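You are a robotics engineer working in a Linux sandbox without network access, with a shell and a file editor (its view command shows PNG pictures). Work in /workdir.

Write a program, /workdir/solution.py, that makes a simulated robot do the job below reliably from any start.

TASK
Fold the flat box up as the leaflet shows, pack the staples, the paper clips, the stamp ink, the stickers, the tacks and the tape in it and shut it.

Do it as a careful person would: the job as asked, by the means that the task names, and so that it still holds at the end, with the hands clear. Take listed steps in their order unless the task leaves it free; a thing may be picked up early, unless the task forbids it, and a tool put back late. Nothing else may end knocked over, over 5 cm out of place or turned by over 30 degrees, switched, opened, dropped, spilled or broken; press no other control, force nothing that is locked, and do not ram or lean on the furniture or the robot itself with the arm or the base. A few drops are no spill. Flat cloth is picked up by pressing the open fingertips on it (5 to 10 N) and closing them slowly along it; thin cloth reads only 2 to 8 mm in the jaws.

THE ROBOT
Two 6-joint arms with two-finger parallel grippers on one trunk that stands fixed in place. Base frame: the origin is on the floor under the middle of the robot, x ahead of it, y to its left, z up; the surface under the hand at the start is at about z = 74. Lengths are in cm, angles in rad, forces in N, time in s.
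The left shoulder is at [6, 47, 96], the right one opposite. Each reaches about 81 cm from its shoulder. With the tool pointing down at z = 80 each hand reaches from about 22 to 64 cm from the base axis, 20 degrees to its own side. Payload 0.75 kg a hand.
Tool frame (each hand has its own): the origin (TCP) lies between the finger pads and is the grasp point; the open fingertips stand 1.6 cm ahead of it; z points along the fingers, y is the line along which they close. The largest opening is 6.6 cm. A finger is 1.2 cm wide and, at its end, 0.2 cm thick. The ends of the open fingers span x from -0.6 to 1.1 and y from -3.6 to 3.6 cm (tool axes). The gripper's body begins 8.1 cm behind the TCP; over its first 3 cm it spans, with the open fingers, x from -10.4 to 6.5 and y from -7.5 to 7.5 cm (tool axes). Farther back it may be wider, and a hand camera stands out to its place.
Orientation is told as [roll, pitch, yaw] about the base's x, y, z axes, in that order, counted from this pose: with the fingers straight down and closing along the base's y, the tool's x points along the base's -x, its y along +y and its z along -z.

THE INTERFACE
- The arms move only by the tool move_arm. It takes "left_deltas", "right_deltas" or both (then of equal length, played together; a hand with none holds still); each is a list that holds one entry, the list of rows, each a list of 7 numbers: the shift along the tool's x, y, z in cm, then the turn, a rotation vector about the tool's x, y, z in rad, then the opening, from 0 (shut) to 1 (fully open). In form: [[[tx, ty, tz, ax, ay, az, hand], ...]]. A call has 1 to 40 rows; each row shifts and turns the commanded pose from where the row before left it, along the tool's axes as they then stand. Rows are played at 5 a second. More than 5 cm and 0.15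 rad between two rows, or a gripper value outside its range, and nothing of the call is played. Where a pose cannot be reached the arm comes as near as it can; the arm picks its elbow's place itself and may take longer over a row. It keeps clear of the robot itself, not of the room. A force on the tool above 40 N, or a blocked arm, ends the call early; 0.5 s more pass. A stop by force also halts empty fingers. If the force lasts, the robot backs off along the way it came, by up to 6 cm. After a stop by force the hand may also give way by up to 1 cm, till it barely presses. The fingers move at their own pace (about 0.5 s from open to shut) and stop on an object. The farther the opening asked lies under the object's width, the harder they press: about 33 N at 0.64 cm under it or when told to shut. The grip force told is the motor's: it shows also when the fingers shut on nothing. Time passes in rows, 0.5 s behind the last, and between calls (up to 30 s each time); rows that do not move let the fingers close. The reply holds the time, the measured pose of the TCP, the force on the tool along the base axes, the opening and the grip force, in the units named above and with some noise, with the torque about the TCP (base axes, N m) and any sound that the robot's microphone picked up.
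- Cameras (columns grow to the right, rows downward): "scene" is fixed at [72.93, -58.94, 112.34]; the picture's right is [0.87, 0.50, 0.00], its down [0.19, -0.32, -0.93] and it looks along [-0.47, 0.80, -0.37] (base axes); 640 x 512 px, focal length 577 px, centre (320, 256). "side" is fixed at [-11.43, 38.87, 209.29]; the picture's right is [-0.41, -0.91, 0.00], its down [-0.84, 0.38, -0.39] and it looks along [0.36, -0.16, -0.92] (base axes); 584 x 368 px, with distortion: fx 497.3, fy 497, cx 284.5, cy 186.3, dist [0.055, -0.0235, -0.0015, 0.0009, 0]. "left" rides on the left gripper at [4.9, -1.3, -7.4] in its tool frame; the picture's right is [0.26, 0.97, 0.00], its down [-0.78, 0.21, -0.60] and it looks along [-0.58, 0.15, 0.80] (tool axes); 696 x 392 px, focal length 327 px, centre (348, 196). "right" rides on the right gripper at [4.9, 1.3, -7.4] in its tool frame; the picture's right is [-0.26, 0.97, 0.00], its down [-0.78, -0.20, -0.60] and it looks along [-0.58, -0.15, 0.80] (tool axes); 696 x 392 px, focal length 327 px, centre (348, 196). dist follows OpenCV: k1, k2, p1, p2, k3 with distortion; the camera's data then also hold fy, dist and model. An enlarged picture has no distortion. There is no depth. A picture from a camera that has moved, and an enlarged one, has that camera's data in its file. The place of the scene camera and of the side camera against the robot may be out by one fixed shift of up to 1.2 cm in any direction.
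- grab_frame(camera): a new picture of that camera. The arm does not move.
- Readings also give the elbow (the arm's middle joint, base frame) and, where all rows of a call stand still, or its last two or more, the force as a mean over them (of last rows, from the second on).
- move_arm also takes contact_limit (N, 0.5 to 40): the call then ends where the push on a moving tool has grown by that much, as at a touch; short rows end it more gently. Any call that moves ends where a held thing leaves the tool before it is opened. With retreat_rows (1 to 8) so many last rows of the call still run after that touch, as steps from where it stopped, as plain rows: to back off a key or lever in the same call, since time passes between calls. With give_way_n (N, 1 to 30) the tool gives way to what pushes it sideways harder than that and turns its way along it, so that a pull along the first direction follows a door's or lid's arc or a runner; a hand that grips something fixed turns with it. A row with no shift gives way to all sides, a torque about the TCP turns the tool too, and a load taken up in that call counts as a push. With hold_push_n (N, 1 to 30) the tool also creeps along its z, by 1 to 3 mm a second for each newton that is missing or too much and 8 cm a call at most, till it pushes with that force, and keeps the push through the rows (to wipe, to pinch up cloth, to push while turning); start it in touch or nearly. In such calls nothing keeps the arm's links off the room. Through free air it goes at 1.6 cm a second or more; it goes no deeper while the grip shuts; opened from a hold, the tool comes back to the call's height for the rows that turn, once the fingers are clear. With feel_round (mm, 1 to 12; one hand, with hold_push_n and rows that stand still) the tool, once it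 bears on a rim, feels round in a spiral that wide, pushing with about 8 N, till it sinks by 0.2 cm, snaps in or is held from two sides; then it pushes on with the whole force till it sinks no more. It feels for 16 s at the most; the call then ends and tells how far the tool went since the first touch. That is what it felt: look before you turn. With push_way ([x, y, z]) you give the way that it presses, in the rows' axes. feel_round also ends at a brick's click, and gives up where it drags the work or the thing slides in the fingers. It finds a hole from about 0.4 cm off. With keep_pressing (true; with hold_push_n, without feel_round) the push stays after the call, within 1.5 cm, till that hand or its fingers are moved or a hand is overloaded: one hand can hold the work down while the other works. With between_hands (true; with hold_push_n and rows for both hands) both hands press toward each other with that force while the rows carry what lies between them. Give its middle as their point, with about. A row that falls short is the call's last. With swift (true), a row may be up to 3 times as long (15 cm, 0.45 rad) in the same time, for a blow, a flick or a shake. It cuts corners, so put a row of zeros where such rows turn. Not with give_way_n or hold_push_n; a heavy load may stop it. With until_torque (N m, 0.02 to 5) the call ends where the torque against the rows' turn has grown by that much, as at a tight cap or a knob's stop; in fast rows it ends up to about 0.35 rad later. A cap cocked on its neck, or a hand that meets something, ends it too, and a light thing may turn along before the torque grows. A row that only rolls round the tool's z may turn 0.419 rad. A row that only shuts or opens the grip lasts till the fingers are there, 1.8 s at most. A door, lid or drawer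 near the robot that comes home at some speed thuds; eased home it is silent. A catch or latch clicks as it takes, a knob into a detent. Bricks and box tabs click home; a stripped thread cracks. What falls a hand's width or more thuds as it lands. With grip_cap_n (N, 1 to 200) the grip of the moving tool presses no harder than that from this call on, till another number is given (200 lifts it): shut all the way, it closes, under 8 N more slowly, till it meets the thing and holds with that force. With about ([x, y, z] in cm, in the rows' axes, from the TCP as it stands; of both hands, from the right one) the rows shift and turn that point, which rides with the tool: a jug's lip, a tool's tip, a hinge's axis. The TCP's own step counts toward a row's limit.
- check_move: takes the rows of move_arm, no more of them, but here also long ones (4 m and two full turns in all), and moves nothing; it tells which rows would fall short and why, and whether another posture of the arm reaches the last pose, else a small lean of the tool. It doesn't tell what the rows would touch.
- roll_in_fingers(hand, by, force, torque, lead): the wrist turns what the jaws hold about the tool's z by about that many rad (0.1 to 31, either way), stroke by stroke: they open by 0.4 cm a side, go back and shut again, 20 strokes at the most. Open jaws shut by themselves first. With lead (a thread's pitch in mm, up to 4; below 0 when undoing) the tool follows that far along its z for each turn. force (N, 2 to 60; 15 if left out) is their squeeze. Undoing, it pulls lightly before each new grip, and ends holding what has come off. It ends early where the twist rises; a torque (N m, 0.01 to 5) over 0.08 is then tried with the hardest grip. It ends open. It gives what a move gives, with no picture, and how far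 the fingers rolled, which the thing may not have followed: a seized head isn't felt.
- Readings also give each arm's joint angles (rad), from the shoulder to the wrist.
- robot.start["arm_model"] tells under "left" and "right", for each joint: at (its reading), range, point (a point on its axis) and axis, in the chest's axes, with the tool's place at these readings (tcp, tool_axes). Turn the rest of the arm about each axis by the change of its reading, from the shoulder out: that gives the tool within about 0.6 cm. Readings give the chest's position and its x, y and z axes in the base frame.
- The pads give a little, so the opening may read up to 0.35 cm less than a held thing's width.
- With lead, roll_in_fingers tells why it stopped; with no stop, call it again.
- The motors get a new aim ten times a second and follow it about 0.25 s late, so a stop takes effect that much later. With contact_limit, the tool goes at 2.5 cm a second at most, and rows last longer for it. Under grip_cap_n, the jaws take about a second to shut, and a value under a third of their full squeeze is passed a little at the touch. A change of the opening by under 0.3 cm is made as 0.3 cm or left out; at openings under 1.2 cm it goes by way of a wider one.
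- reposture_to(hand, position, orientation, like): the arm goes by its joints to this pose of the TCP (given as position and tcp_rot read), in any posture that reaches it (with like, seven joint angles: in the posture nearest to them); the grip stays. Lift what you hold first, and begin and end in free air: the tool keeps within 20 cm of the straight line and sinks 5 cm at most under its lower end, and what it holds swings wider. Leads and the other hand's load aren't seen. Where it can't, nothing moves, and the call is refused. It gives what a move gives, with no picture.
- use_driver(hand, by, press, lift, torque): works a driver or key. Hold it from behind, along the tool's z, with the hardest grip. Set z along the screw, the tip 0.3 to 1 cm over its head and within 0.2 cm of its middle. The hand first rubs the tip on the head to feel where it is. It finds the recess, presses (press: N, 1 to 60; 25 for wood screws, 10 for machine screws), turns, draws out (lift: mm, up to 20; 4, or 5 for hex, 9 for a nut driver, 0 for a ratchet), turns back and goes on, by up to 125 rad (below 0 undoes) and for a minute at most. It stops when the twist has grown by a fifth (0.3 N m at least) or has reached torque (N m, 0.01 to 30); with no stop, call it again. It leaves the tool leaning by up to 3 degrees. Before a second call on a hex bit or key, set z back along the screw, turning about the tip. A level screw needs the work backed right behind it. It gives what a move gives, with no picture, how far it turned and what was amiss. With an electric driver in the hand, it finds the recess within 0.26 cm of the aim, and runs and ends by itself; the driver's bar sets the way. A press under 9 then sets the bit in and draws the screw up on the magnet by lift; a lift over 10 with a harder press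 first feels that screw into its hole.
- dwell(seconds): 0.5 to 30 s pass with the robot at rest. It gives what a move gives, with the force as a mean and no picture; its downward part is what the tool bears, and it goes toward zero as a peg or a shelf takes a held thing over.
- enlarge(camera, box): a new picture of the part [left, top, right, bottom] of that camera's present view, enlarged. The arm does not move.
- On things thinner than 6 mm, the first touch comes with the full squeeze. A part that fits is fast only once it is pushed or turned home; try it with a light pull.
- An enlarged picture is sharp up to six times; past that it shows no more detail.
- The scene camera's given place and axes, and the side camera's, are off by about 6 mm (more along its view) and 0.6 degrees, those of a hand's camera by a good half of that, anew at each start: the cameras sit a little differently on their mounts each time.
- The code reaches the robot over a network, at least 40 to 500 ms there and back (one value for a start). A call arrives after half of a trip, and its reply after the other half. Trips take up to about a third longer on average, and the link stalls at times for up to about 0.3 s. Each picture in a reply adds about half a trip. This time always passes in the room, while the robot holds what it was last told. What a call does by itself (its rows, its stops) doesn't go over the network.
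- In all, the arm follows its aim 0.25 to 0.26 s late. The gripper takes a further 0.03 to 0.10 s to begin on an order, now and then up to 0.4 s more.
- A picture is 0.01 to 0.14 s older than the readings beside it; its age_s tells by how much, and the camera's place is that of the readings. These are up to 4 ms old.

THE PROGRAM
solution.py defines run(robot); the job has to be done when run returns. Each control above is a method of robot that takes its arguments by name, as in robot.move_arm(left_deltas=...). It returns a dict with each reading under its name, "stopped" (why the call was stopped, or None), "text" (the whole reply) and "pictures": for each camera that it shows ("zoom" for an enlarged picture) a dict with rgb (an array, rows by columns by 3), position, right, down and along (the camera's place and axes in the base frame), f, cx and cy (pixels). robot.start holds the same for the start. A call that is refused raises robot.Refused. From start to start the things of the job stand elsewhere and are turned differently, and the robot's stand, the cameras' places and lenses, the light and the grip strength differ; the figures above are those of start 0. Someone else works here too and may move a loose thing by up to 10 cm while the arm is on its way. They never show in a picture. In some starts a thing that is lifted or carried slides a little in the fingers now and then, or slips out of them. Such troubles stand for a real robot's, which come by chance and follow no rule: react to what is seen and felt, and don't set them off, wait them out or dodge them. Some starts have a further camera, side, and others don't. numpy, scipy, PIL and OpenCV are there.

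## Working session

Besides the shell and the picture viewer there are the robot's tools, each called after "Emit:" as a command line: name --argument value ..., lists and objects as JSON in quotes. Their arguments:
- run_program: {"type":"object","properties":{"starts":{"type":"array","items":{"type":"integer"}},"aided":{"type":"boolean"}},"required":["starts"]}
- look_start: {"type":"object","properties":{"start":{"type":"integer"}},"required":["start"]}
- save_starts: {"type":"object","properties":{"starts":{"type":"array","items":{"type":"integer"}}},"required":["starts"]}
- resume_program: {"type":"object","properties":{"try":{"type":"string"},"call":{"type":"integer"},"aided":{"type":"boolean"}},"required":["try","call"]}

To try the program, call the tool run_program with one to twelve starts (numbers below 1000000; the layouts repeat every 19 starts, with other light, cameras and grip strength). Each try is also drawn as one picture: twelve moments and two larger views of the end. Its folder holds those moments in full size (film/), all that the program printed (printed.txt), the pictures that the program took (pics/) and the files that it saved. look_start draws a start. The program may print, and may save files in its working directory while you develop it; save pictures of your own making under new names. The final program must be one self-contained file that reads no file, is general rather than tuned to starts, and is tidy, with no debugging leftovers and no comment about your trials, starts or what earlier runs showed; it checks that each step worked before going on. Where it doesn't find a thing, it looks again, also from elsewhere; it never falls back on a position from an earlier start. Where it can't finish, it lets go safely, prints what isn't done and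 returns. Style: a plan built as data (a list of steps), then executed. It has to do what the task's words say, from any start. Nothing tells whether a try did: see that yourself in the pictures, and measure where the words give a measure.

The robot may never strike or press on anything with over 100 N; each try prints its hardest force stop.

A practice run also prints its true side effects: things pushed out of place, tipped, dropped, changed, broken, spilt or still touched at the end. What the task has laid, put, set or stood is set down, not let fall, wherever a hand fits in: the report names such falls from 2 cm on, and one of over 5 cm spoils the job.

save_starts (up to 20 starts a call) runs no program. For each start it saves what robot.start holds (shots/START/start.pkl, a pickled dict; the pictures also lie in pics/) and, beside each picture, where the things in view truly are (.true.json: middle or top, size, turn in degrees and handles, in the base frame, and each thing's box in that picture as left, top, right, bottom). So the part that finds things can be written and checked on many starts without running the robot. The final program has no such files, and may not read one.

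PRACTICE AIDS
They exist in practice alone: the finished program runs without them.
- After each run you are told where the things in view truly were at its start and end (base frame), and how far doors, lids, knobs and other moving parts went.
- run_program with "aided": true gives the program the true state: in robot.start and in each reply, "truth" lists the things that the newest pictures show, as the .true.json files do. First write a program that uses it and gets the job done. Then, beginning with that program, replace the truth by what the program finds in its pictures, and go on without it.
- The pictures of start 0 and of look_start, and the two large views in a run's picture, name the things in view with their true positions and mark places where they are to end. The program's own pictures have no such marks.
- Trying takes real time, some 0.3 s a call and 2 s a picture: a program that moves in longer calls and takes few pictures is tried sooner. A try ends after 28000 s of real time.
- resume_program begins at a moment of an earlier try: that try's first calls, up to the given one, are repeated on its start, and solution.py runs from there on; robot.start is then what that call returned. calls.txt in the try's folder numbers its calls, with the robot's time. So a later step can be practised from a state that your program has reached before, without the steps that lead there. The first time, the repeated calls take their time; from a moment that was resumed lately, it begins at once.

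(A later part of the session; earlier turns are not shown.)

```bash
cd /workdir && cat src/60_folding.py src/90_run.py dev.py exp.py
```

```text
# ---------------------------------------------------------------- folding flaps

PIN_FORCE = 20


def rest_after(angle):
    """Where a crease springs back to after it has been bent so far."""
    return 0.59 * angle


class Flap:
    """A flap that rises from a panel lying on the table, and one place along its crease to work at."""

    def __init__(self, box, crease, out, width, sense=1):
        self.box, self.width, self.sense = box, width, sense
        self.hinge, self.out = np.array([*crease, 0.0]), np.array([*out, 0.0])
        self.in_line = unit((box.at(self.hinge) - SHOULDER["left"]) * [1, 1, 0]) @ box.axes @ self.out > cos(22)

    def edge(self, angle, short=0.0):
        """How far out and how high the flap's underside is at its free edge."""
        along, off = self.width - short, CARD / 2
        return np.array([along * cos(angle) + off * sin(angle), off + along * sin(angle) - off * cos(angle)])

    def hand(self, place, lean, across=0.0, opening=None):
        """The pose with the fingers' end at (out, height), leaning over the parent panel; across > 0 means the inner finger."""
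        axes = self.box.axes @ rot(np.cross(self.out, Z), lean) @ frame(-Z, -self.sense * self.out)
        point = self.box.at(self.hinge + place[0] * self.out + place[1] * Z)
        way = unit((by_tip(point, axes, self.sense * across)[0] - SHOULDER["left"]) * [1, 1, 0])
        if self.in_line:
            aside = -np.degrees(np.arctan(np.cross(way, Z) @ axes[:, 2] / (np.cross(way, Z) @ axes[:, 0])))
            axes, point = axes @ rot(Y, aside), point + Z * 0.5 * abs(sin(aside))
        pose = by_tip(point, axes, self.sense * across)
        return pose if opening is None else (*pose, opening)

    def finger(self, arm, which):
        """How far out and how high the inner (1) or the outer (-1) finger's end is."""
        point, axes = arm.pose()
        end = point + axes @ [TIP_X, which * self.sense * arm.reading("opening") / 2, TIP_Z] - self.box.at(self.hinge)
        return np.array([end @ self.box.axes @ self.out, end[2]])

    def key_poses(self, angle):
        """The poses that a stroke passes through, as far as room and reach go."""
        start = self.edge(angle)[0] + 0.5 - SPAN / 2 if angle else self.width - 2.8
        return [self.hand((start, 7), 0), self.hand((start, CARD / 2), -2), self.hand((-1.5, CARD), 49, 2.0, 4.0)]

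    def straddle(self, arm, angle, doubt):
        """Comes down astride the flap and pins its parent; a raised flap is first drawn in by its edge. Tells where the pin is."""
        reach, height = self.edge(angle)
        wide = SPAN if angle else min(SPAN, reach + 1.3)
        beside = reach - 0.1 * height if angle else reach + (wide - reach) * 0.4
        if angle:
            arm.move(*[self.hand((reach + doubt + 0.3, z), -2, -SPAN / 2, SPAN) for z in (height + 1, 1.0)], grip_cap_n=200)
            self.hinge -= self.out * doubt
        pin = np.array([beside - wide, CARD])
        arm.move(self.hand(pin + [0, 0.8], -2, wide / 2, wide), step=1.5 if angle else 2.5, grip_cap_n=200)
        arm.settle()
        for force in (7, PIN_FORCE, PIN_FORCE):
            arm.push = (-Z * force, self.sense * wide / 4)
            arm.move(self.hand(pin, -2.3, wide / 2), step=0.3)
            self.hinge += Z * (self.finger(arm, 1)[1] - CARD)
            if force == PIN_FORCE < arm.reading("contact_force")[2] + 5:
                break
        log(tell(f'dz {self.hinge[2]:.1f}', arm, self), end=' ')
        return pin

    def bear(self, arm, poses, across, force=PIN_FORCE + 3, slant=0.0, most=24, **options):
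        """Moves through poses on the pinning finger, and eases its push as it leans: pressed hard, it would stick in the card."""
        for first in range(0, len(poses), 5):
            arm.push = (-force * (Z + slant * self.box.axes @ self.out), self.sense * across)
            arm.move(*poses[first:first + 5], turn=0.147, **options)
            felt = arm.reading("contact_force")[2]
            force = max(force + 0.7 * (np.clip(felt, 8, most) - felt), 12)
            log(f"{felt:.0f}",end=' ')


def lever(arm, flap, angle, doubt, lean=49):
    """One finger holds the parent panel down while the other levers the flap up by its edge; tells how far, or None."""
    pin = flap.straddle(arm, angle, doubt)
    reach, height = flap.edge(angle)
    least = reach - 1.2
    arm.grip(least, grip_cap_n=8 if angle else 10)
    gap, reached = arm.reading("opening"), None
    if gap > least + 0.5:
        flap.hinge += flap.out * (flap.finger(arm, -1)[0] - reach + 0.1 * height + 0.1)
        log(tell('shut', arm, flap), end=' ')
        pin[0] = flap.finger(arm, 1)[0]
        shares = np.linspace(0, 1, 15) ** 1.3
        tilting = [flap.hand(pin, share * (lean + 2.5) - 2.5, gap / 2 - 0.3 * share) for share in shares]
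        flap.bear(arm, tilting, gap / 2, slant=0 if angle else 0.3, most=24 if angle else 17)
        arm.hold(2.5)
        gap, moved = arm.reading("opening"), flap.finger(arm, 1)[0] - pin[0]
        if not angle:
            flap.hinge += flap.out * moved
        else:
            pin[0] += moved
        if gap > least + 0.3 or angle:
            reached = lean + np.degrees(np.arccos(np.clip((gap + 0.5 + pin[0] * cos(lean)) / flap.width, 0, 0.9)) if angle else np.arcsin(-pin[0] * sin(lean) / flap.width))
        log(tell(f'tilt {reached and round(reached)}', arm, flap))
        arm.push, eased = Arm.push, min(gap + 1.0, SPAN)
        arm.move(flap.hand(pin, lean, gap / 2, gap), flap.hand(pin + [-0.3, 0.4], lean, eased / 2, eased), turn=0.147, grip_cap_n=200)
    arm.push = Arm.push
    arm.move(flap.hand(pin + [1.0, 2.5], 20 if reached else 0, SPAN / 2, SPAN), turn=0.147, grip_cap_n=200)
    return reached


def fold(arm, flap, angle, doubt, to, hold=6):
    """One finger holds the parent panel down while the other folds a raised flap over and lets it come back; tells how far."""
    pin, height = flap.straddle(arm, angle, doubt), flap.edge(angle)[1]

    def between(a):
        edge, face = flap.edge(a) - pin, flap.edge(a, 1.6) - pin
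        early = np.degrees(np.arctan2(edge[1], edge[0]) - np.arcsin(min(height * (1 - (a - angle) / 150) / np.linalg.norm(edge), 1)))
        lean = np.clip(np.degrees(np.arctan2(face[1], face[0])), 0, 50)
        lean = np.clip(early, 0, lean) if a < 115 else lean
        across, up = np.array([cos(lean), sin(lean)]), np.array([-sin(lean), cos(lean)])
        points = np.array([flap.edge(a, short) - pin for short in np.linspace(0, flap.width, 40)])
        points = points[points @ up > -0.05]
        gap = min(np.max(points @ across - 0.1 * points @ up) - 0.2, SPAN)
        return flap.hand(pin, lean, gap / 2, gap), edge @ across

    arc = []
    for a in np.linspace(angle, to, int((to - angle) / 9) + 2)[1:]:
        pose, room = between(a)
        if room < 0.35:
            break
        arc.append(pose)
        reached = a
    flap.bear(arm, arc, 2.0, step=1.0)
    log(tell(f'over {reached:.0f}', arm, flap), end=' ')
    arm.hold(hold)
    log(tell('held', arm, flap), end=' ')
    flap.bear(arm, [between(a)[0] for a in np.linspace(reached, rest_after(reached) - 8, 6)[1:]], 2.0, 14, step=1.0)
    log(tell('back', arm, flap))
    arm.push = Arm.push
    arm.move(flap.hand((flap.edge(rest_after(reached))[0] - 0.8, 3), 5, 0, SPAN), flap.hand((0, 7), 0), turn=0.147)
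    return reached


def ear_path(box, s, t, sense, to=154):
    """The poses that pinch an ear of a raised side (s: left -1, right 1; t: front -1, back 1) and turn it in."""
    hand = "left" if s < 0 else "right"
    begin = box.bend[f"{hand} {'front' if t < 0 else 'back'} ear"]
    turning = [on_ear(box, s, t, sense, a, 80) for a in begin + (to - begin) * np.linspace(0, 1, 29)[1:] ** 0.6]
    return [on_ear(box, s, t, sense, begin, min(box.bend[f"{hand} side"], 92)), *turning]


def on_ear(box, s, t, sense, angle, side):
    tilt = rot(Y, s * (90 - side))
    point = [s * 10.15, 0, CARD / 2] + tilt @ [-s * 4.3 * sin(angle), t * (8.25 + 4.3 * cos(angle)), 3.55]
    return (*box.place(by_tip(point, tilt @ rot(Z, s * t * angle) @ frame(-Z, sense * X))), 0)


def pinch(arm, pose, opening):
    """Goes to a pose with the fingers open and shuts them on the card."""
    arm.move((*pose[:2], opening))
    arm.grip(0, grip_cap_n=200)
    if arm.reading("opening") < 0.1:
        arm.grip(opening)
        raise Trouble(f"the {arm.side} hand missed the card")


def hold_down(arm, pose, force):
    """Presses the open fingers on the card and leaves them there."""
    arm.move(backed(pose, 0.7))
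    arm.push = (-Z * force, 0.0)
    arm.move(pose, step=0.3)


def on_floor(box, u, v, across):
    return (*box.place(by_tip((u, v, CARD), frame(-Z, across))), SPAN)


# ---------------------------------------------------------------- the double front wall

# How far outside and inside the front wall the fingers are, and how high, as they wipe the inner wall down to it.
WIPE = ((1.6, 3.0, 8.0), (1.6, 3.0, 4.9), (0.3, 3.0, 4.6), (0.3, 3.0, 3.4), (0.3, 2.9, 2.1), (0.3, 2.8, 0.8))
SEATS = ((6, 12), (0, 14), (-5.6, 14), (0, 18))  # Where along the wall it is rocked, and by how much.
WALL_LEAN = 40


def front_wall(box, u, sense):
    wall = Flap(box, (u, -8.65), (0, -1), 5.4, sense)
    wall.in_line = False
    return wall


def polar(radius, angle):
    return radius * np.array([cos(angle), sin(angle)])


def lift_path(box, u, sense):
    """The poses in which a leaning hand gets under the inner wall and swings the whole front wall up by it."""
    wall, angle = front_wall(box, u, sense), box.bend["front wall"]
    edge = polar(6.0, angle) + polar(5.15, angle + box.bend["wall top"] + box.bend["inner wall"])
    radius, begin = np.linalg.norm(edge) - 1.0, np.degrees(np.arctan2(edge[1], edge[0]))
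    low = max(edge[1] - 1.4, 0.7)
    places = [(edge[0] + 1.5, low + 1.5), (edge[0] + 1.2, low), (edge[0] - 0.6, low)]
    places += [polar(radius, begin + turn) for turn in np.linspace(6, 92 - angle, 7)]
    places += [polar(radius, begin + turn) for turn in (65 - angle, 45 - angle)]
    return [wall.hand(place, -WALL_LEAN, 0, 0) for place in (*places, places[-1] + [3, 2])]


def crease_paths(box, sense):
    """The poses in which a hand pinches the inner wall down to the crease atop the front wall, bends that, and lets it come back."""
    wall, angle = front_wall(box, 0, sense), box.bend["front wall"]
    way = angle + box.bend["wall top"] + box.bend["inner wall"]
    parts = [(angle, way)], np.linspace((angle, way), (36, 138), 7)[1:], [(40, 120), (42, 104)]
    return [[wall.hand(polar(5.4, a) - polar(0.4, b) + [0, CARD / 2], b - 90, 0, 0) for a, b in part] for part in parts]


def roll_path(box, u=-7.5, gap=3.5):
    """The poses in which the upper finger lays the inner wall over while the lower one follows and pushes the front wall upright."""
    wall, angle = front_wall(box, u, -1), np.clip(box.bend["front wall"], 30, 75)
    bend = np.clip(box.bend["wall top"] + box.bend["inner wall"], 55, 110)
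    upright = (89, max(bend + 3, 88), 2.1)
    states = [*np.linspace((angle, bend, 1.6), upright, 5), *np.linspace(upright, (93, 116, 2.1), 4)[1:]]
    places = [polar(5.5, a) + polar(0.6, a + 0.72 * b) + polar(r, a + b) + polar(0.3, a + b - 90) for a, b, r in states]
    return [wall.hand(place, -WALL_LEAN, gap / 2, gap) for place in (places[0] + polar(2.5, angle + bend - 90), *places)]


def wipe_path(box, u=7.5):
    return [astride_front(box, u, -8.65 + (inner - outer) / 2, z, inner + outer) for outer, inner, z in WIPE]


def astride_front(box, u, v, z, gap, lean=0):
    return (*box.place(by_tip((u, v, z), rot(X, -lean) @ frame(-Z, Y))), gap)


def seat_tabs(arm, box, u, lean):
    """Pinches the double wall at its foot and rocks it, so that the inner finger drags the tabs down into their slots."""
    upright = astride_front(box, u, -8.35, 0.8, 0)
    arm.move(upright[:2], step=1.5)
    arm.settle()
    pinch(arm, upright, arm.opening)
    say('low',arm,box) #dev
    arm.move(astride_front(box, u, -8.35, 0.8, 0, lean), turn=0.05)
    arm.hold(2)
    say('lean',arm,box) #dev
    arm.move(upright, turn=0.08)


# ---------------------------------------------------------------- the lid

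def on_lid(wall, bend, along, depth=0.0):
    """Where a spot is (y, z) that lies so far along the lid from its crease and so far off its middle plane, inwards."""
    way = wall + bend
    return np.array([8.65 + 5.4 * cos(wall) + along * cos(way) - depth * sin(way),
                     CARD / 2 + 5.4 * sin(wall) + along * sin(way) + depth * cos(way)])


def behind_lid(box, wall, bend, lean, sense, u=2.0, short=2.5):
    """The pose of a shut hand that carries the lid from behind: by its edge at first, then on its face."""
    way = max(90 - lean, wall + bend)
    place = on_lid(wall, bend, 16.5, -CARD / 2) - short * np.array([cos(way), sin(way)]) + 0.6 * np.array([cos(lean), -sin(lean)]) * sin(way)
    return (*box.place(by_tip((u, place[0], max(place[1], 0.8)), rot(X, -lean) @ frame(-Z, sense * X))), 0)


def on_wing(box, s, lift, sense):
    """The pose that pinches a wing's far end while the lid is lifted so far."""
    tilt, hinge = rot(X, lift), np.array([0, 8.65, CARD / 2])
    inward = rot(Y, -s * 7)
    point = hinge + tilt @ ([s * 9.7, 25.0 - 8.65, 0] + inward @ [0, 0, 2.4])
    return (*box.place(by_tip(point, tilt @ inward @ rot(X, -20) @ frame(-Z, sense * X))), 0)


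def on_side(box, s, v, lean, sense):
    """The pose that pinches a raised side."""
    return (*box.place(by_tip((s * 10.2, v, 3.7), rot(X, lean) @ frame(-Z, sense * X))), 0)


def from_front(box, place, sense):
    """The pose of a shut hand that leans out of the lid's way, its end at (y, z)."""
    return (*box.place(by_tip((0, *place), rot(X, 48) @ frame(-Z, sense * Y))), 0)


def on_flap(lid, bend):
    """A spot (y, z) on the outside of the lid's flap."""
    way = 90 + lid + bend
    return on_lid(90, lid, 16.4) + 3.0 * np.array([cos(way), sin(way)]) + 0.3 * np.array([sin(way), -cos(way)])


def astride_lid(box, wall, bend, sense):
    """The pose of an open hand with one finger on the lid and the other behind the back wall."""
    lean, place = np.interp(wall + bend, (65, 140), (50, 35)), on_lid(wall, bend, 5.5, -CARD / 2)
    place[0] = max(place[0], 3.6)
    return (*box.place(by_tip((0, *place), rot(X, -lean) @ frame(-Z, sense * Y), -sense * SPAN / 2)), SPAN)


# ---------------------------------------------------------------- the plan

def make_plan():
    left_side = Raise("left side")
    return [
        FindBlank(),
        FindSurroundings(),
        FeelHeight(),
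        Raise("right side"),
        MakeWay("right lid wing", left_side),
        left_side,
        TurnEar("left", "front"),
        TurnEar("left", "back"),
        TurnEar("right", "back"),
        TurnEar("right", "front"),
        Raise("inner wall"),
        RaiseFrontWall(),
        CreaseWallTop(),
        RollInnerWall(),
        ClickTabs(),
        Raise("left lid wing"),
        Raise("right lid wing"),
        Raise("lid flap"),
        *[Pack(good) for good in GOODS],
        Raise("left lid wing"),
        Raise("right lid wing"),
        StandLid(),
        ShutLid(),
    ]


def carry_out(job, steps):
    """Tries the first of the steps until it is seen to be done; tells what stands in its way, or None."""
    step, slides, margin, trouble = steps[0], 0, 0.8, "it did not come about"
    while True:
        try:
            step.look(job)
            report(job,step) #dev
            if step.done(job):
                return None
            if step.tried >= step.tries:
                return trouble
            move = slides < 3 and step.needs(job.box) and better_place(job.rig, job.box, steps, margin)
            if job.box:
                job.box.views = ()
            if move:
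                slides += 1
                job.right.park(job.above)
                slide(job.left, job.box, move)
                continue
            step.touched = True
            step.attempt(job)
        except (Trouble, job.rig.robot.Refused) as error:
            trouble, margin = str(error), margin + 1
            log('\n  !! TROUBLE',trouble) #dev
            job.let_go()
            if step.tried >= step.tries:
                return trouble
        step.tried, slides = step.tried + 1, 0


def run(robot):
    job, plan = Job(robot), make_plan()
    for index, step in enumerate(plan):
        trouble = carry_out(job, plan[index:])
        if trouble:
            print(f"Could not {step.name}: {trouble}. Not done: {'; '.join(later.name for later in plan[index:])}.")
            break
    else:
        print("The box is folded, packed and shut.")
    job.let_go()
# ---- dev helpers
import pickle, time, copy, glob as _glob, traceback
np.set_printoptions(precision=2,suppress=True,linewidth=220)
def log(*a,**k):
    with open('log.txt','a') as f: print(*a,file=f,**k)
TRUTH={}; LAST={}; KEEP={}
SHORT={'front wall':'FW','wall top':'WT','inner wall':'IW','back wall':'BW','lid':'LID','lid flap':'FLAP','left side':'LS','right side':'RS','left front ear':'LFE','right front ear':'RFE','left back ear':'LBE','right back ear':'RBE','left lid wing':'LW','right lid wing':'RW'}
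def truth(r):
    T={t['name']:t for t in r.get('truth') or []}; TRUTH.update(T); return T
def true_state(r):
    T=truth(r); t=TRUTH.get('flat box')
    if not t: return None
    yaw=t['yaw']; ps=[(t2['pivot'],PANELS[n[9:]][1]) for n,t2 in T.items() if n[9:] in ('front wall','back wall','left side','right side')]
    if ps and abs(t['tilt'])<2 and 'flat box' in T:
        yaw+=np.clip(np.mean([(np.degrees(np.arctan2(*(np.array(P[:2])-t['centre'][:2])[::-1])-np.arctan2(p[1],p[0]))-yaw+180)%360-180 for P,p in ps]),-0.5,0.5)
    return np.array([*t['centre'][:2],74.]),yaw
def to_mine(p):
    K=KEEP['T']; return K[0]+K[1]@(np.r_[p[:2],74]-K[2])
def say(tag,arm,box=None):
    r=arm.rig.last; T=truth(r); p,R=arm.pose(); tip=p+R@[TIP_X,0,TIP_Z]
    if box is not None: tip=box.axes.T@(tip-box.origin)
    b=T.get('flat box')
    db=b and box.axes.T@(to_mine(b['centre'])-box.origin)
    log(f"\n   {tag} {tip[1]:.1f},{tip[2]:.1f} F={arm.reading('contact_force')[1]:.0f},{arm.reading('contact_force')[2]:.0f} o={arm.reading('opening'):.1f}",
        f"db={db[0]:.1f},{db[1]:.1f},{b['tilt']:.0f}" if b and (np.abs(db[:2]).max()>0.35 or b['tilt']>2) else '',' '.join(f"{SHORT[n[9:]]}={t['now']:.0f}" for n,t in T.items() if 'now' in t and abs(t['now']-LAST.get(n,0))>2.9),end=' ')
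    for n,t in T.items():
        if 'now' in t and abs(t['now']-LAST.get(n,0))>2.9: LAST[n]=t['now']
def tell(tag,arm,flap):
    E=[flap.finger(arm,w) for w in (1,-1)]; T=truth(arm.rig.last); t=T.get('flat box '+flap.name); b=T.get('flat box'); h=''
    if b: h=f" h={(to_mine(b['centre'])+flap.box.axes@flap.hinge0-flap.box.at(flap.hinge))@flap.box.axes@flap.out:.1f}"
    return f"| {tag} o={arm.reading('opening'):.1f} F={arm.reading('contact_force')[2]:.0f} a={t and round(t['now'])}{h}"+(' STOP' if arm.adrift else '')
def report(job,step):
    D=job.rig.robot; box=job.box; s=f"\n#{D.n} {' '.join(step.name.replace('the ','').replace('turn in ','').replace('raise ','').split()[:3])}/{step.tried}"
    ts=true_state(job.rig.last)
    if box:
        s+=f" {box.origin[0]:.1f},{box.origin[1]:.1f},{box.yaw:.0f}"
        if ts:
            if 'T' not in KEEP or isinstance(step,FeelHeight) and step.tried: KEEP['T']=(box.origin.copy(),rot(Z,box.yaw-ts[1]),ts[0],box.yaw-ts[1]); s+=f' gauge {box.origin-ts[0]} {box.yaw-ts[1]:.1f}'
            e=box.origin-to_mine(ts[0]); s+=f" err={e[0]:.1f},{e[1]:.1f},{box.yaw-ts[1]-KEEP['T'][3]:.1f}" if np.abs(e[:2]).max()>0.25 or abs(box.yaw-ts[1]-KEEP['T'][3])>1.2 else ''
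        own=[getattr(step,k,None) for k in ('flap','ear')]+(['front wall','wall top','inner wall'] if isinstance(step,(RaiseFrontWall,CreaseWallTop)) else ['back wall','lid'] if isinstance(step,(StandLid,ShutLid)) else [])
        now=truth(job.rig.last)
        for n,a in box.bend.items():
            t=now.get('flat box '+n)
            if n in own or (t and abs(t['now']-a)>9 and n not in ('wall top','inner wall')): s+=f" {SHORT[n]}={a:.0f}"+(f"({t['now']:.0f})" if t else '')
        if isinstance(step,Pack) and step.good in job.goods:
            g=job.goods[step.good]; t=now.get(step.good); s+=f" good={np.round(g.place,1)} {g.yaw%180:.0f} {g.size if tuple(g.size)!=GOODS[g.name][0] else ''}"
            if t: s+=f" e={np.round(g.place-to_mine(t['centre']),1)[:2]} {(g.yaw-t['yaw']+90)%180-90:.0f}"
        if isinstance(step,FindSurroundings) and job.room.tray:
            f,A=job.room.leaflet; s+=f" leaflet {np.round(f[:2],1)} yaw {np.degrees(np.arctan2(-A[0,1],A[1,1])):.1f} lean {np.degrees(np.arcsin(-A[2,0])):.0f}"
            for n in ('flat box leaflet','grey goods tray'):
                if n in TRUTH: s+=f" true {np.round(to_mine(TRUTH[n]['centre'])[:2]-(9.65*rot(Z,TRUTH[n]['yaw']+90)[:2,0] if 'leaf' in n else 0),1)} {TRUTH[n]['yaw']}"
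    log(s,end=' ')
class Dev:
    """Counts calls."""
    def __init__(s,robot,n=0): s.__dict__.update(r=robot,n=n,states={})
    def __getattr__(s,k):
        f=getattr(s.r,k)
        if k in ('start','Refused'): return f
        def g(**a):
            s.n+=1
            r=f(**a); truth(r)
            for l in r.get('text','').split('\n'):
                if any(w in l.lower() for w in ('heard','out of reach','stopped')): log(f'<<#{s.n} {l.replace("approached as far as the arm can","").split("; the comm")[0].split("(the readings")[0][:130]}>>',end=' ')
            return r
        return g
def snapshot(job,plan,index):
    rig=job.rig; D,last,lens=rig.robot,rig.last,[a.lens for a in (job.left,job.right)]
    if job.views or job.matches: return
    rig.robot=rig.last=None
    for a in (job.left,job.right):
        for k in ('colour','light','warmth','card'): a.lens.__dict__.pop(k,None)
    views=job.box.views if job.box else ()
    if job.box: job.box.views=()
    D.states[D.n]=_dump((job,plan,index,KEEP,TRUTH)); rig.robot,rig.last=D,last
    if job.box: job.box.views=views
    pickle.dump(D.states,open('states.pkl','wb'))
import io
class _P(pickle.Pickler):
    def persistent_id(s,o): return o.__name__ if isinstance(o,type) and globals().get(o.__name__) is o and o.__module__==Job.__module__ else None
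class _U(pickle.Unpickler):
    def persistent_load(s,n): return globals().get(n,Step)
def _dump(o): f=io.BytesIO(); _P(f).dump(o); return f.getvalue()
def load_job(tr,n=None):
    S=pickle.load(open(_glob.glob(f'/workdir/runs/{tr}/states.pkl')[0],'rb')); n=min(S) if n is None else n
    return _U(io.BytesIO(S[n])).load()
def zoom(rig,P,half,cam='scene'):
    v=KEEP.get(cam) or View(rig.robot.grab_frame(camera=cam)['pictures'][cam]); u=v.project(np.array(P,float)); W,H=v.size
    w=half*v.focal/((np.array(P)-v.point)@v.axes[:,2]); h=w*H/W; u=np.clip(u,[w,h],[W-w,H-h])
    rig.robot.enlarge(camera=cam,box=[int(max(0,u[0]-w)),int(max(0,u[1]-h)),int(min(W,u[0]+w)),int(min(H,u[1]+h))])
def dev_run(robot,resume=None,until=None,at=None):
    if resume:
        job,old,first,K,T=load_job(*resume); KEEP.update(K); TRUTH.update(T); job.rig.robot,job.rig.last=Dev(robot,resume[1]),robot.start
        plan=make_plan(); job.__dict__.setdefault('matches',[])
        if not job.box.creased: job.box.creased=frozenset(n for n,a in job.box.bend.items() if a>12)
        for o in old:
            if type(o) is Step: o.name='raise the front wall'
        first=[i for i,p in enumerate(plan) if p.name==old[first].name][[i for i,p in enumerate(old) if p.name==old[first].name].index(first)]
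        if at: first=[p.name for p in plan].index(at)
    else: job,plan,first=Job(Dev(robot)),make_plan(),0; truth(robot.start)
    try:
        for index,step in list(enumerate(plan))[first:]:
            snapshot(job,plan,index); log(f' @{job.rig.robot.n}',end=' ')
            if until and until(step): return job
            trouble=carry_out(job,plan[index:])
            if trouble: log('\nFAILED',step.name,trouble); break
        else: log('\nALL DONE')
        job.let_go()
    except SystemExit: pass
    except Exception: log(traceback.format_exc())
    log('t',job.rig.last['t']); return job
def run(robot):
    dev_run(robot, resume=("113_start11",599))
```

```bash
cd /workdir && cat src/40_blank.py src/80_steps.py
```

```text
# ---------------------------------------------------------------- the box

# The box's own axes: x across it (to its right side), y from the front wall to the lid, z up,
# from the middle of its underside. Each panel: its parent, a point and the way of its crease, its outline.
CARD = 0.3


def mirrored(half):
    return half + [(-x, y) for x, y in half[::-1]]


PANELS = {
    "base": (None, None, None, mirrored([(10.15, -8.65), (10.15, 8.65)])),
    "front wall": ("base", (0, -8.65), (-1, 0), mirrored([(10.3, -14.05), (10.3, -8.65)])),
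    "wall top": ("front wall", (0, -14.05), (-1, 0), mirrored([(9.9, -14.65), (9.9, -14.05)])),
    "inner wall": ("wall top", (0, -14.65), (-1, 0),
                   mirrored([(3.8, -19.8), (4.0, -20.1), (7.2, -20.1), (7.4, -19.8), (9.6, -19.8), (9.9, -14.65)])),
    "back wall": ("base", (0, 8.65), (1, 0), mirrored([(10.2, 8.65), (10.2, 14.05)])),
    "lid": ("back wall", (0, 14.05), (1, 0), mirrored([(9.8, 14.05), (9.8, 30.45)])),
    "lid flap": ("lid", (0, 30.45), (1, 0), mirrored([(9.25, 30.45), (8.1, 34.95)])),
}
SIDE = [(10.15, -8.4), (15.5, -8.4), (15.5, 8.4), (10.15, 8.4)]
EAR = [(10.45, 8.4), (15.3, 8.4), (15.3, 12.4), (14.35, 14.36), (10.45, 14.36)]
WING = [(9.8, 14.7), (10.6, 14.9), (11.6, 15.5), (12.5, 16.5), (13.5, 18), (14.25, 19.65), (14.25, 28), (9.8, 29.75)]
for hand, s in HANDED.items():
    PANELS[f"{hand} side"] = ("base", (s * 10.15, 0), (0, -s), [(s * x, y) for x, y in SIDE][::s])
    PANELS[f"{hand} lid wing"] = ("lid", (s * 9.7, 0), (0, -s), [(s * x, y) for x, y in WING][::s])
    for end, t in (("front", -1), ("back", 1)):
        PANELS[f"{hand} {end} ear"] = (f"{hand} side", (0, t * 8.25), (t, 0), [(s * x, t * y) for x, y in EAR][::s * t])
CREASES = list(PANELS)[1:]


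def trace(corners, step=0.7):
    """Points round a panel, corners included, and the way that its edge runs at each."""
    points, ways = [], []
    for a, b in zip(corners, np.roll(corners, -1, 0)):
        count = int(np.linalg.norm(b - a) / step) + 1
        points += [a + share * (b - a) for share in np.arange(count) / count]
        ways += [unit(b - a)] * count
    return np.array(points), np.array(ways)


TRACES = [trace(np.c_[panel[3], np.zeros(len(panel[3]))]) for panel in PANELS.values()]
EDGE, EDGE_WAY = (np.concatenate(part) for part in zip(*TRACES))
OWNER = np.concatenate([[index] * len(points) for index, (points, _) in enumerate(TRACES)])
CUTS = np.flatnonzero(np.diff(OWNER)) + 1


class Box:
    """Where the box stands and how far each crease is bent."""

    views = ()  # The pictures that have shown it so, since it was last touched.
    creased = frozenset()  # The creases that have been worked on.

    def __init__(self, x, y, z, yaw, bends=(0.0,) * len(CREASES)):
        self.origin, self.yaw, self.bend = np.array([x, y, z], float), yaw, dict(zip(CREASES, bends))

    @property
    def axes(self):
        return rot(Z, self.yaw)

    @property
    def state(self):
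        return np.array([*self.origin[:2], self.yaw, *self.bend.values()])

    def in_state(self, state):
        return Box(*state[:2], self.origin[2], state[2], state[3:])

    def take_state(self, state):
        self.origin[:2], self.yaw, self.bend = state[:2], state[2], dict(zip(CREASES, state[3:]))

    def bounds(self):
        """The least and the greatest state: an ear can be turned outwards by raising its side, other creases stay flat till worked."""
        ears = [name.endswith("ear") and PANELS[name][0] in self.creased for name in CREASES]
        most = [125 if name in self.creased else 8 * ear for name, ear in zip(CREASES, ears)]
        return np.r_[[-np.inf] * 3, -60 * np.array(ears)], np.r_[[np.inf] * 3, most]

    def at(self, *point):
        return self.origin + np.squeeze(np.array(point, float)) @ self.axes.T

    def place(self, pose):
        """A pose in the box's axes, told in the robot's."""
        return (self.at(pose[0]), self.axes @ pose[1], *pose[2:])

    def edges(self):
        """The points round all panels as they now stand, the ways of their edges, and their panels' normals."""
        frames = {"base": (self.axes, self.origin + Z * CARD / 2)}
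        for name, angle in self.bend.items():
            parent, point, way, _ = PANELS[name]
            (axes, origin), point, turn = frames[parent], np.array([*point, 0]), spin(np.radians(angle) * np.array([*way, 0]))
            frames[name] = axes @ turn, origin + axes @ (point - turn @ point)
        axes, origins = (np.array(part)[OWNER] for part in zip(*frames.values()))
        return np.einsum("nij,nj->ni", axes, EDGE) + origins, np.einsum("nij,nj->ni", axes, EDGE_WAY), axes[:, :, 2]

    def panels(self):
        return np.split(self.edges()[0], CUTS)

    def slopes(self):
        """How the points round the panels move with each number of the state."""
        points = self.edges()[0]
        return np.stack([self.in_state(self.state + step).edges()[0] - points for step in np.eye(len(self.state)) * 0.01], 1) * 100

    @property
    def above(self):
        """A height at which the hand passes over the box."""
        return max(self.edges()[0][:, 2].max() + 4.5, self.origin[2] + 9)


# ---------------------------------------------------------------- the steps

class Job:
    """The robot and all that is known of the things."""

    def __init__(self, robot):
        self.rig = Rig(robot)
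        self.left, self.right, self.room = self.rig.left, self.rig.right, self.rig.room
        self.box, self.views, self.matches, self.goods = None, [], [], {}

    @property
    def above(self):
        return self.box.above if self.box else TABLE + 14

    def other(self, arm):
        return self.right if arm is self.left else self.left

    def let_go(self):
        """Opens the fingers and draws both hands out of the work; a thing that is still held is set down first."""
        for arm in (self.right, self.left):
            arm.push = Arm.push
            try:
                point, axes = forward(arm.side, arm.goal)
                if arm.carrying and arm.reading("opening") > 1.5:
                    with suppress(Trouble):
                        arm.move((np.r_[point[:2], TABLE + 2], axes), contact_limit=8)
                    point = arm.pose()[0]
                arm.carrying = False
                if point[2] < self.above + 6:
                    arm.grip(max(arm.opening, min(arm.reading("opening") + 2, SPAN)), grip_cap_n=200)
                    arm.move(backed(forward(arm.side, arm.goal), 6))
                arm.park(self.above)
            except Trouble:
                arm.resync()


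class Step:
    """Something to get done: what the hands need room for, how it is looked at, when it is done, and one try at it."""

    tries, tried, touched = 4, 0, False

    def needs(self, box):
        return []

    def look(self, job):
        pass


class FindBlank(Step):
    name, tries = "find the flat box", 3

    def done(self, job):
        return job.box is not None

    def attempt(self, job):
        job.views = [overlook(arm, *OVERLOOKS[arm.side][self.tried]) for arm in (job.left, job.right)]
        scene = View(job.rig.robot.grab_frame(camera="scene")["pictures"]["scene"])
        box, fit = max(map(spot_blank, [*job.views, scene]), key=lambda found: found[1])
        if fit < 0.3:
            raise Trouble("the flat box is not in view")
        job.room.leaflet = leaning_board(box.edges()[0][:, 0].max() - 1, box.origin[1] + 6, 0, 25)
        job.right.park()
        matches = []
        for arm in (job.left, job.right):
            for q in lookouts(arm, box, 6):
                view = look_from(arm, q, box.above)
                rim = lock_on_blank(view, spot_blank(view, box)[0])
                job.views.append(view)
                if len(rim[0]) > 25:
                    matches.append((view, rim))
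                    misfits = calibrate(job.rig, box, matches)
            arm.park()
        while len(matches) > 9 and misfits.max() > 1.3:
            del matches[int(misfits.argmax())]
            misfits = calibrate(job.rig, box, matches)
        log('misfits',misfits,[len(m[1][0]) for m in matches])
        if len(matches) < 7 or misfits.max() > 1.5 + 0.4 * self.tried:
            raise Trouble("the pictures of the flat box do not agree")
        job.box, job.matches = box, matches


class FindSurroundings(Step):
    name, tries = "find the leaflet and the tray", 3

    def done(self, job):
        return job.room.table is not None

    def attempt(self, job):
        box, room = job.box, job.room
        foot = room.leaflet[0] + [0, (0, -12, 12)[self.tried], 0]
        places = stations(job.left, [foot + [6, 0, 9]], (34, 42), box.above, list(product(range(-60, 61, 15), (-25, -10), (0,))))
        places.sort(key=lambda q: forward("left", q)[0][1])
        job.views += [look_from(job.left, places[int(share * len(places))], box.above) for share in (0.05, 0.5, 0.95) if places]
        job.left.park()
        job.views.append(overlook(job.right, *OVERLOOKS["right"][1 + self.tried]))
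        job.right.park()
        for view in job.views:
            view.point, view.axes = view.arm.camera(view.joints)
        room.tray, leaflet = find_tray(job.views), find_leaflet(box, job.views)
        if room.tray is None or (leaflet is None and self.tried < self.tries - 1):
            raise Trouble("the tray or the leaflet is not in view")
        room.leaflet = leaflet or room.leaflet
        corners = [room.tray[0] + room.tray[1][:, :2] @ (TRAY_HALF * signs) for signs in product((1, -1), repeat=2)]
        corners += [leaflet[0] + k * 20 * leaflet[1][:, 1] + 12 * X for k in (1, -1) if leaflet]
        room.table, job.views = ConvexHull(np.r_[corners, box.edges()[0]][:, :2]).equations, []


class FeelHeight(Step):
    """Pictures tell poorly how far the fingers are from the table: a few touches settle that."""

    name, tries = "feel how high the box lies", 2
    TOUCHES = (("right", 52, 5), ("right", 62, 40), ("left", 52, 40), ("left", 50, 0), ("left", 28, 0), ("left", 32, -40))

    def done(self, job):
        return not job.matches

    def attempt(self, job):
        touches = []
        for side, far, lean in self.TOUCHES:
            arm = job.rig.arms[side]
            pose = touch_pose(arm, job.box, far, lean)
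            if pose:
                job.other(arm).park()
                touches.append(touch(arm, job.box, pose))
        calibrate(job.rig, job.box, job.matches, touches)
        job.matches = []


class Raise(Step):
    """Creases a flap and leaves it standing."""

    tries = 9
    FLAPS = {  # A place on the crease, the way out, the width; the angle that is enough, and how far it is bent for that.
        "left side": ((-10.15, 0), (-1, 0), 5.35, 83, 154),
        "right side": ((10.15, 0), (1, 0), 5.35, 83, 154),
        "inner wall": ((0, -14.65), (0, -1), 5.15, 10, 40),
        "left lid wing": ((-9.7, 23), (-1, 0), 4.55, 87, 164),
        "right lid wing": ((9.7, 23), (1, 0), 4.55, 87, 164),
        "lid flap": ((0, 30.45), (0, 1), 4.5, 50, 106),
    }

    def __init__(self, flap):
        self.name, self.flap = f"raise the {flap}", flap
        *self.shape, self.enough, self.to = self.FLAPS[flap]

    def angle(self, box):
        return box.bend[self.flap] if box.bend[self.flap] > 12 else 0

    def needs(self, box):
        return [("left", [Flap(box, *self.shape, sense).key_poses(self.angle(box)) for sense in (1, -1)])]

    def look(self, job):
        inspect(job.left, job.box, [self.flap], [self.flap] * self.touched)

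    def done(self, job):
        return job.box.bend[self.flap] >= self.enough

    def attempt(self, job):
        box, arm, angle = job.box, job.left, self.angle(job.box)
        flap = min((Flap(box, *self.shape, sense) for sense in (1, -1)), key=lambda flap: arm.effort(flap.key_poses(angle)))
        hinge, box.creased = flap.hinge.copy(), box.creased | {self.flap}
        flap.name,flap.hinge0=self.flap,hinge.copy() #dev
        arm.begin(flap.key_poses(angle), SPAN, box.above)
        if angle > self.enough - 12:
            self.to += 5
        reached = lever(arm, flap, angle, 0.4) if angle < 30 else fold(arm, flap, angle, 0.4, self.to)
        box.origin = box.at((flap.hinge - hinge) * [1, 1, 0])
        box.bend[self.flap] = max(rest_after(reached or 0), angle)


class MakeWay(Raise):
    """Raises a flap before its turn if the box cannot otherwise be slid to where a later step needs it."""

    def __init__(self, flap, later):
        super().__init__(flap)
        self.later, self.wanted = later, None

    def look(self, job):
        if self.wanted is None:
            self.wanted = best_places(job.room, job.box, [self.later])[1].max(initial=-1) < 0.8
        if self.wanted:
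            super().look(job)

    def needs(self, box):
        return super().needs(box) if self.wanted else []

    def done(self, job):
        return not self.wanted or super().done(job)


class TurnEar(Step):
    def __init__(self, hand, end):
        self.ear, self.side, self.signs = f"{hand} {end} ear", f"{hand} side", (HANDED[hand], -1 if end == "front" else 1)
        self.name = f"turn in the {self.ear}"

    def needs(self, box):
        upright = box.in_state(box.state)
        upright.bend[self.side] = max(upright.bend[self.side], 78)
        return [("left", [ear_path(upright, *self.signs, sense)[::4] for sense in (1, -1)])]

    def look(self, job):
        inspect(job.left, job.box, [self.ear], [self.ear, self.side], 0.45 if self.done(job) else 0.13)

    def done(self, job):
        return job.box.bend[self.ear] > 68

    def attempt(self, job):
        box, arm = job.box, job.left
        sense = min((1, -1), key=lambda k: arm.effort(ear_path(box, *self.signs, k)[::4]))
        path = ear_path(box, *self.signs, sense)
        arm.begin(path, 4.5, box.above)
        pinch(arm, path[0], 4.5)
        box.creased |= {self.ear}
        arm.move(*path[1:], turn=0.147)
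        arm.hold(3)
        arm.move(*[on_ear(box, *self.signs, sense, a, 80) for a in np.linspace(154, 90, 7)[1:]], on_ear(box, *self.signs, sense, 90, 92), turn=0.147)
        arm.grip(3.0)
        box.bend[self.ear] = 86


class RaiseFrontWall(Step):
    """The left hand holds the box down while the right one creases the front wall."""

    name = "raise the front wall"
    PANELS = ["front wall", "wall top", "inner wall"]

    @staticmethod
    def lifts(box):
        return [lift_path(box, u, sense) for u in (-7, -2, 3) for sense in (-1, 1)]

    def needs(self, box):
        return [("left", [[on_floor(box, 0, 3.5, -X)]]), ("right", [path[1::4] for path in self.lifts(box)])]

    def look(self, job):
        inspect(job.left, job.box, ["front wall"], self.PANELS * self.touched, 0.2)

    def done(self, job):
        return job.box.bend["front wall"] > 28

    @staticmethod
    def hold_box(job):
        pose = on_floor(job.box, 0, 3.5, -X)
        job.left.begin([pose], SPAN, job.above)
        hold_down(job.left, pose, 20)
        job.left.push = Arm.push

    def attempt(self, job):
        box, right = job.box, job.right
        *path, back, off, away = roomiest(right, box, self.lifts(box))
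        self.hold_box(job)
        right.begin(path, 0, box.above)
        right.move(path[0])
        right.settle()
        box.creased |= set(self.PANELS)
        right.move(*path[1:3], step=1.5)
        say('under',right,box) #dev
        right.move(*path[3:6], step=1.5)
        say('half',right,box) #dev
        right.move(*path[6:], step=1.5)
        right.hold(2)
        say('up',right,box) #dev
        right.move(back, off, away)
        box.bend["front wall"] = 45
        right.park(box.above)


class CreaseWallTop(Step):
    """The inner wall hangs on two creases, and only the outer one gives by itself: the other one is bent between the fingers."""

    name = "crease the top of the front wall"
    PANELS = ["wall top", "inner wall"]

    @staticmethod
    def key_poses(box, sense):
        (hold,), over, _ = crease_paths(box, sense)
        return [backed(hold, 7.5), hold, over[-1]]

    def needs(self, box):
        return [("left", [self.key_poses(box, sense) for sense in (1, -1)])]

    def look(self, job):
        inspect(job.left, job.box, ["front wall", "inner wall"], ["front wall", *self.PANELS] * self.touched, 0.2)

    def done(self, job):
        return self.touched and job.box.bend["wall top"] + job.box.bend["inner wall"] > 48

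    def attempt(self, job):
        box, arm = job.box, job.left
        sense = min((1, -1), key=lambda k: arm.effort(self.key_poses(box, k)))
        (hold,), over, back = crease_paths(box, sense)
        job.rig.box=box #dev
        arm.begin(self.key_poses(box, sense), 3.0, box.above)
        arm.move(backed(hold[:2], 7.5), hold[:2])
        arm.settle()
        pinch(arm, hold, 3.0)
        say('hold',arm,box) #dev
        arm.insist(over)
        arm.hold(2)
        say('held',arm,box) #dev
        arm.move(*back)
        arm.grip(3.0)
        arm.move(backed(back[-1][:2], 7))
        say('off',arm,box) #dev
        box.bend.update({"front wall": 42, "wall top": 44, "inner wall": 20})


class RollInnerWall(RaiseFrontWall):
    """The left hand holds the box down while the right one rolls the inner wall over the ears; then the left one presses it shut."""

    name = "roll the inner wall over the ears"

    def needs(self, box):
        return [("left", [[on_floor(box, 0, 3.5, -X)]]), ("right", [roll_path(box)[::5]]), ("left", [wipe_path(box)[1::4]])]

    def done(self, job):
        return job.rig.clicks > 0 and job.box.bend["front wall"] > 75

    def attempt(self, job):
        box, left, right = job.box, job.left, job.right
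        roll = roll_path(box)
        job.rig.box=box #dev
        self.hold_box(job)
        right.begin(roll, roll[0][2], box.above)
        right.move(roll[0])
        right.settle()
        right.insist(roll[1:], step=1.5)
        before = right.pose()[0]
        left.rise(TABLE + 10)
        say('over',right,box) #dev
        box.origin += (right.pose()[0] - before) * [1, 1, 0]
        wipe = wipe_path(box)
        left.begin(wipe, wipe[0][2], TABLE + 10)
        left.move(wipe[0])
        left.settle()
        left.move(*wipe[1:3], step=0.7)
        say('beside',left,box) #dev
        left.insist(wipe[3:4], step=0.4)
        right.move(backed(roll[-1], 8))
        left.insist([*wipe[4:], wipe[-1]], step=0.4)
        left.grip(0)
        box.origin += box.axes[:, 1] * ((left.pose()[0] - box.at(0, -8.35, 0)) @ box.axes[:, 1])
        say('pinched',left,box) #dev
        right.park(box.above)
        for u, lean in SEATS:
            if job.rig.clicks < 2 and 0.5 < left.reading("opening") < 1.6:
                left.grip(1.5)
                seat_tabs(left, box, u, lean)
        left.grip(4)
        box.bend.update(zip(self.PANELS, (90, 85, 95) if job.rig.clicks else (50, 45, 55)))


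class ClickTabs(Step):
    name = "click the inner wall's tabs home"

    def needs(self, box):
        return [("left", [[astride_front(box, u, -8.35, 0.8, 3, lean) for u, lean in SEATS[:3]]])]

    def look(self, job):
        if self.tried and not self.done(job):
            inspect(job.left, job.box, ["front wall"], ["front wall"])

    def done(self, job):
        return job.rig.clicks >= 2

    def attempt(self, job):
        box, arm, (u, lean) = job.box, job.left, SEATS[self.tried]
        arm.begin([astride_front(box, u, -8.35, 0.8, 0)], 3.5, box.above)
        seat_tabs(arm, box, u, lean)
        arm.grip(3.5)


class Pack(Step):
    """Sets one of the goods in the box; what the left hand cannot reach, the right one first brings nearer."""

    tries = 8

    def __init__(self, good):
        self.name, self.good = f"pack the {good}", good

    def needs(self, box):
        slot = box.at(*GOODS[self.good][2], CARD)
        return [("left", [[backed(pose, 9), pose] for pose in (grasp(slot, box.yaw + turn, 0, 5) for turn in (0, 180))])]

    def spot(self, job, view):
        """Notes the goods that a picture shows; tells whether it is now sure where this step's own is."""
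        seen = {name: spot_good(job.room, job.box, view, name) for name in GOODS}
        for name, good in seen.items():
            known = job.goods.get(name)
            if good and (good.sure or not known or np.linalg.norm(good.place - known.place) > 2.5):
                job.goods[name] = good
        log('[',seen[self.good] and f'{seen[self.good].fit:.2f}'+'S'*seen[self.good].sure,']',end=' ')
        if not seen[self.good]:
            job.goods.pop(self.good, None)
        return self.good in job.goods and job.goods[self.good].sure

    @staticmethod
    def look_at(job, place, earlier):
        """A picture of a place, as steeply from above as can be, and not from where an earlier one was taken."""
        arm = job.left if np.linalg.norm((place - SHOULDER["left"])[:2]) < 56 else job.right
        job.other(arm).park(job.above)

        def cost(q):
            eye = arm.camera(q - arm.offset)[0]
            return 0.15 * np.abs(q - arm.goal).max() - 4 * unit(eye - place)[2] + sum(np.linalg.norm(eye - view.point) < 7 for view in earlier)

        return look_from(arm, min(stations(arm, [place], (22, 28, 34), job.above), key=cost, default=arm.goal), job.above)

    def look(self, job):
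        if not self.touched:
            inspect(job.left, job.box, ["base"])
            if self.good in job.goods and job.goods[self.good].sure and not self.done(job):
                return
        tray, box, views = job.room.tray[0], job.box.origin, []
        around = [tray, box, (box + tray) / 2, tray + 14 * X, tray - 12 * X, tray - 14 * Y, box + 16 * X, box - 14 * X, box + 20 * Y]
        while len(views) < 14 and (around or self.good in job.goods):
            views.append(self.look_at(job, job.goods[self.good].place if self.good in job.goods else around.pop(0), views))
            if self.spot(job, views[-1]):
                return
        raise Trouble(f"the {self.good} cannot be found")

    def done(self, job):
        return job.goods[self.good].inside(job.box)

    def attempt(self, job):
        for _ in range(3):
            good, others = job.goods[self.good], [good for good in job.goods.values() if good.name != self.good]
            direct = packing(job.rig, job.box, good, others)
            arm = job.left if direct else job.right
            taking, putting, width = direct or handing(job.rig, job.box, good, others)
            above = (*backed((taking[0] + 2 * taking[1][:, 0], taking[1]), 5.5), SPAN)
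            job.other(arm).park(job.above)
            arm.begin([above, taking], SPAN, job.above)
            arm.move(above)
            arm.settle()
            if not self.spot(job, arm.picture()):
                return
            seen = job.goods[self.good]
            if not seen.differs(good):
                turn = rot(Z, seen.turned_from(good))
                taking = seen.place + turn @ (taking[0] - good.place), turn @ taking[1], taking[2]
                take(arm, taking, width)
                seen.move_with(taking, putting)
                put(arm, putting, width, job.above if direct else TABLE + 8)
                return


class StandLid(Step):
    """The right hand holds the box while the left one lifts the lid by a wing and then carries it over from behind."""

    name, tries = "stand the back wall up with the lid", 3
    SCOOP = ((8, 0, 40), (18, 2, 40), (30, 4, 35), (46, 8, 25), (62, 12, 15), (78, 16, 10), (88, 22, 10), (90, 34, 10))

    @staticmethod
    def holds(box):
        return [[backed(pose, 7), pose] for pose in (on_side(box, -1, -3, 45, sense) for sense in (1, -1))]

    @staticmethod
    def lifts(box):
        return [[on_wing(box, 1, lift, sense) for lift in range(0, 71, 10)] for sense in (1, -1)]

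    def scoops(self, box):
        paths = [[behind_lid(box, *state, sense) for state in self.SCOOP] for sense in (1, -1)]
        return [[(path[0][0] + box.axes @ [0, 3.5, 0.3], *path[0][1:]), *path] for path in paths]

    def needs(self, box):
        return [("right", self.holds(box)), ("left", [path[::2] for path in self.lifts(box)]), ("left", [path[::2] for path in self.scoops(box)])]

    def look(self, job):
        inspect(job.left, job.box, ["lid", "left side"], ["back wall", "lid"] * self.touched)

    def done(self, job):
        return job.box.bend["back wall"] > 35

    def attempt(self, job):
        box, left, right = job.box, job.left, job.right
        hold, box.creased = right.easiest(self.holds(box)), box.creased | {"back wall", "lid"}
        left.park(box.above)
        right.begin(hold, 3.5, TABLE + 14)
        right.move((*hold[0][:2], 3.5))
        pinch(right, hold[1], 3.5)
        if box.bend["back wall"] < 15:
            lift = left.easiest(self.lifts(box))
            left.begin([backed(lift[0], 5), *lift], 3.5, TABLE + 12)
            left.move((*backed(lift[0], 5)[:2], 3.5))
            pinch(left, lift[0], 3.5)
            left.move(*lift)
            left.hold(4)
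            left.move(*lift[-2:2:-1])
            left.grip(3.5)
            left.move(backed(lift[3][:2], 6))
            say('lifted',left,box) #dev
        scoop = left.easiest(self.scoops(box))
        left.begin(scoop, 0, TABLE + 19)
        left.move(*scoop)
        left.hold(4)
        left.move(*scoop[-2:3:-1])
        left.shift(box.axes @ [0, 4, 4])
        box.bend.update({"back wall": 53, "lid": 14})
        right.grip(3.5)
        right.move(hold[0][:2])
        right.park(TABLE + 14)


class ShutLid(Step):
    """The left hand brings the lid down while the right one tucks its flap in behind the front wall."""

    name = "shut the lid"
    OVER = ((40, 12), (45, 20), (55, 35), (70, 42), (85, 50), (90, 58), (90, 68))

    def overs(self, box):
        paths = [[astride_lid(box, *state, sense) for state in self.OVER] for sense in (1, -1)]
        return [[(path[0][0] + box.axes @ [0, 9, 0], *path[0][1:]), *path] for path in paths]

    @staticmethod
    def tucks(box):
        return [[from_front(box, place, sense) for place in ((-11, 5), (-9.1, 3.5), (-12.5, 10), (-6.9, 6.4))] for sense in (1, -1)]

    def needs(self, box):
        return [("left", [path[::2] for path in self.overs(box)]), ("right", self.tucks(box))]

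    def look(self, job):
        inspect(job.left, job.box, ["lid", "front wall"], ["back wall", "lid"] * self.touched)

    def done(self, job):
        return job.box.bend["back wall"] > 80 and job.box.bend["lid"] > 84

    def attempt(self, job):
        box, left, right = job.box, job.left, job.right
        tucks, overs = self.tucks(box), self.overs(box)
        tuck, over = right.easiest(tucks), left.easiest(overs)
        front, back = 1 if tuck is tucks[0] else -1, 1 if over is overs[0] else -1
        left.park(box.above)
        right.begin(tuck, 0, TABLE + 10)
        right.move(tuck[0])
        right.settle()
        right.move(tuck[1])
        left.begin(over, SPAN, box.above)
        left.move(over[0])
        left.settle()
        left.move(*over[1:])
        right.move(*[from_front(box, place, front) for place in ((-12, 5.5), (-12.5, 10), on_flap(68, 35))])
        right.settle()
        say('ready',right,box) #dev
        right.move(*[from_front(box, on_flap(68, bend), front) for bend in (60, 75, 90, 102, 113)], step=0.5)
        say('in',right,box) #dev
        angles = np.linspace(68, 81, 13)[1:]
        job.rig.together([astride_lid(box, 90, angle + 1, back) for angle in angles],
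                         [from_front(box, np.clip(on_flap(angle, 113), [-9, 6.4], [-6.9, 99]), front) for angle in angles])
        say('down',right,box) #dev
        right.move(from_front(box, (-12, 9), front))
        left.move(astride_lid(box, 90, 93, back), step=0.4)
        left.hold(3)
        say('home',left,box) #dev
        left.move(astride_lid(box, 90, 50, back))
        box.bend.update({"back wall": 90, "lid": 90, "lid flap": 87})
        left.rise(TABLE + 15)
        right.park(TABLE + 12)
        left.hold(5)
```

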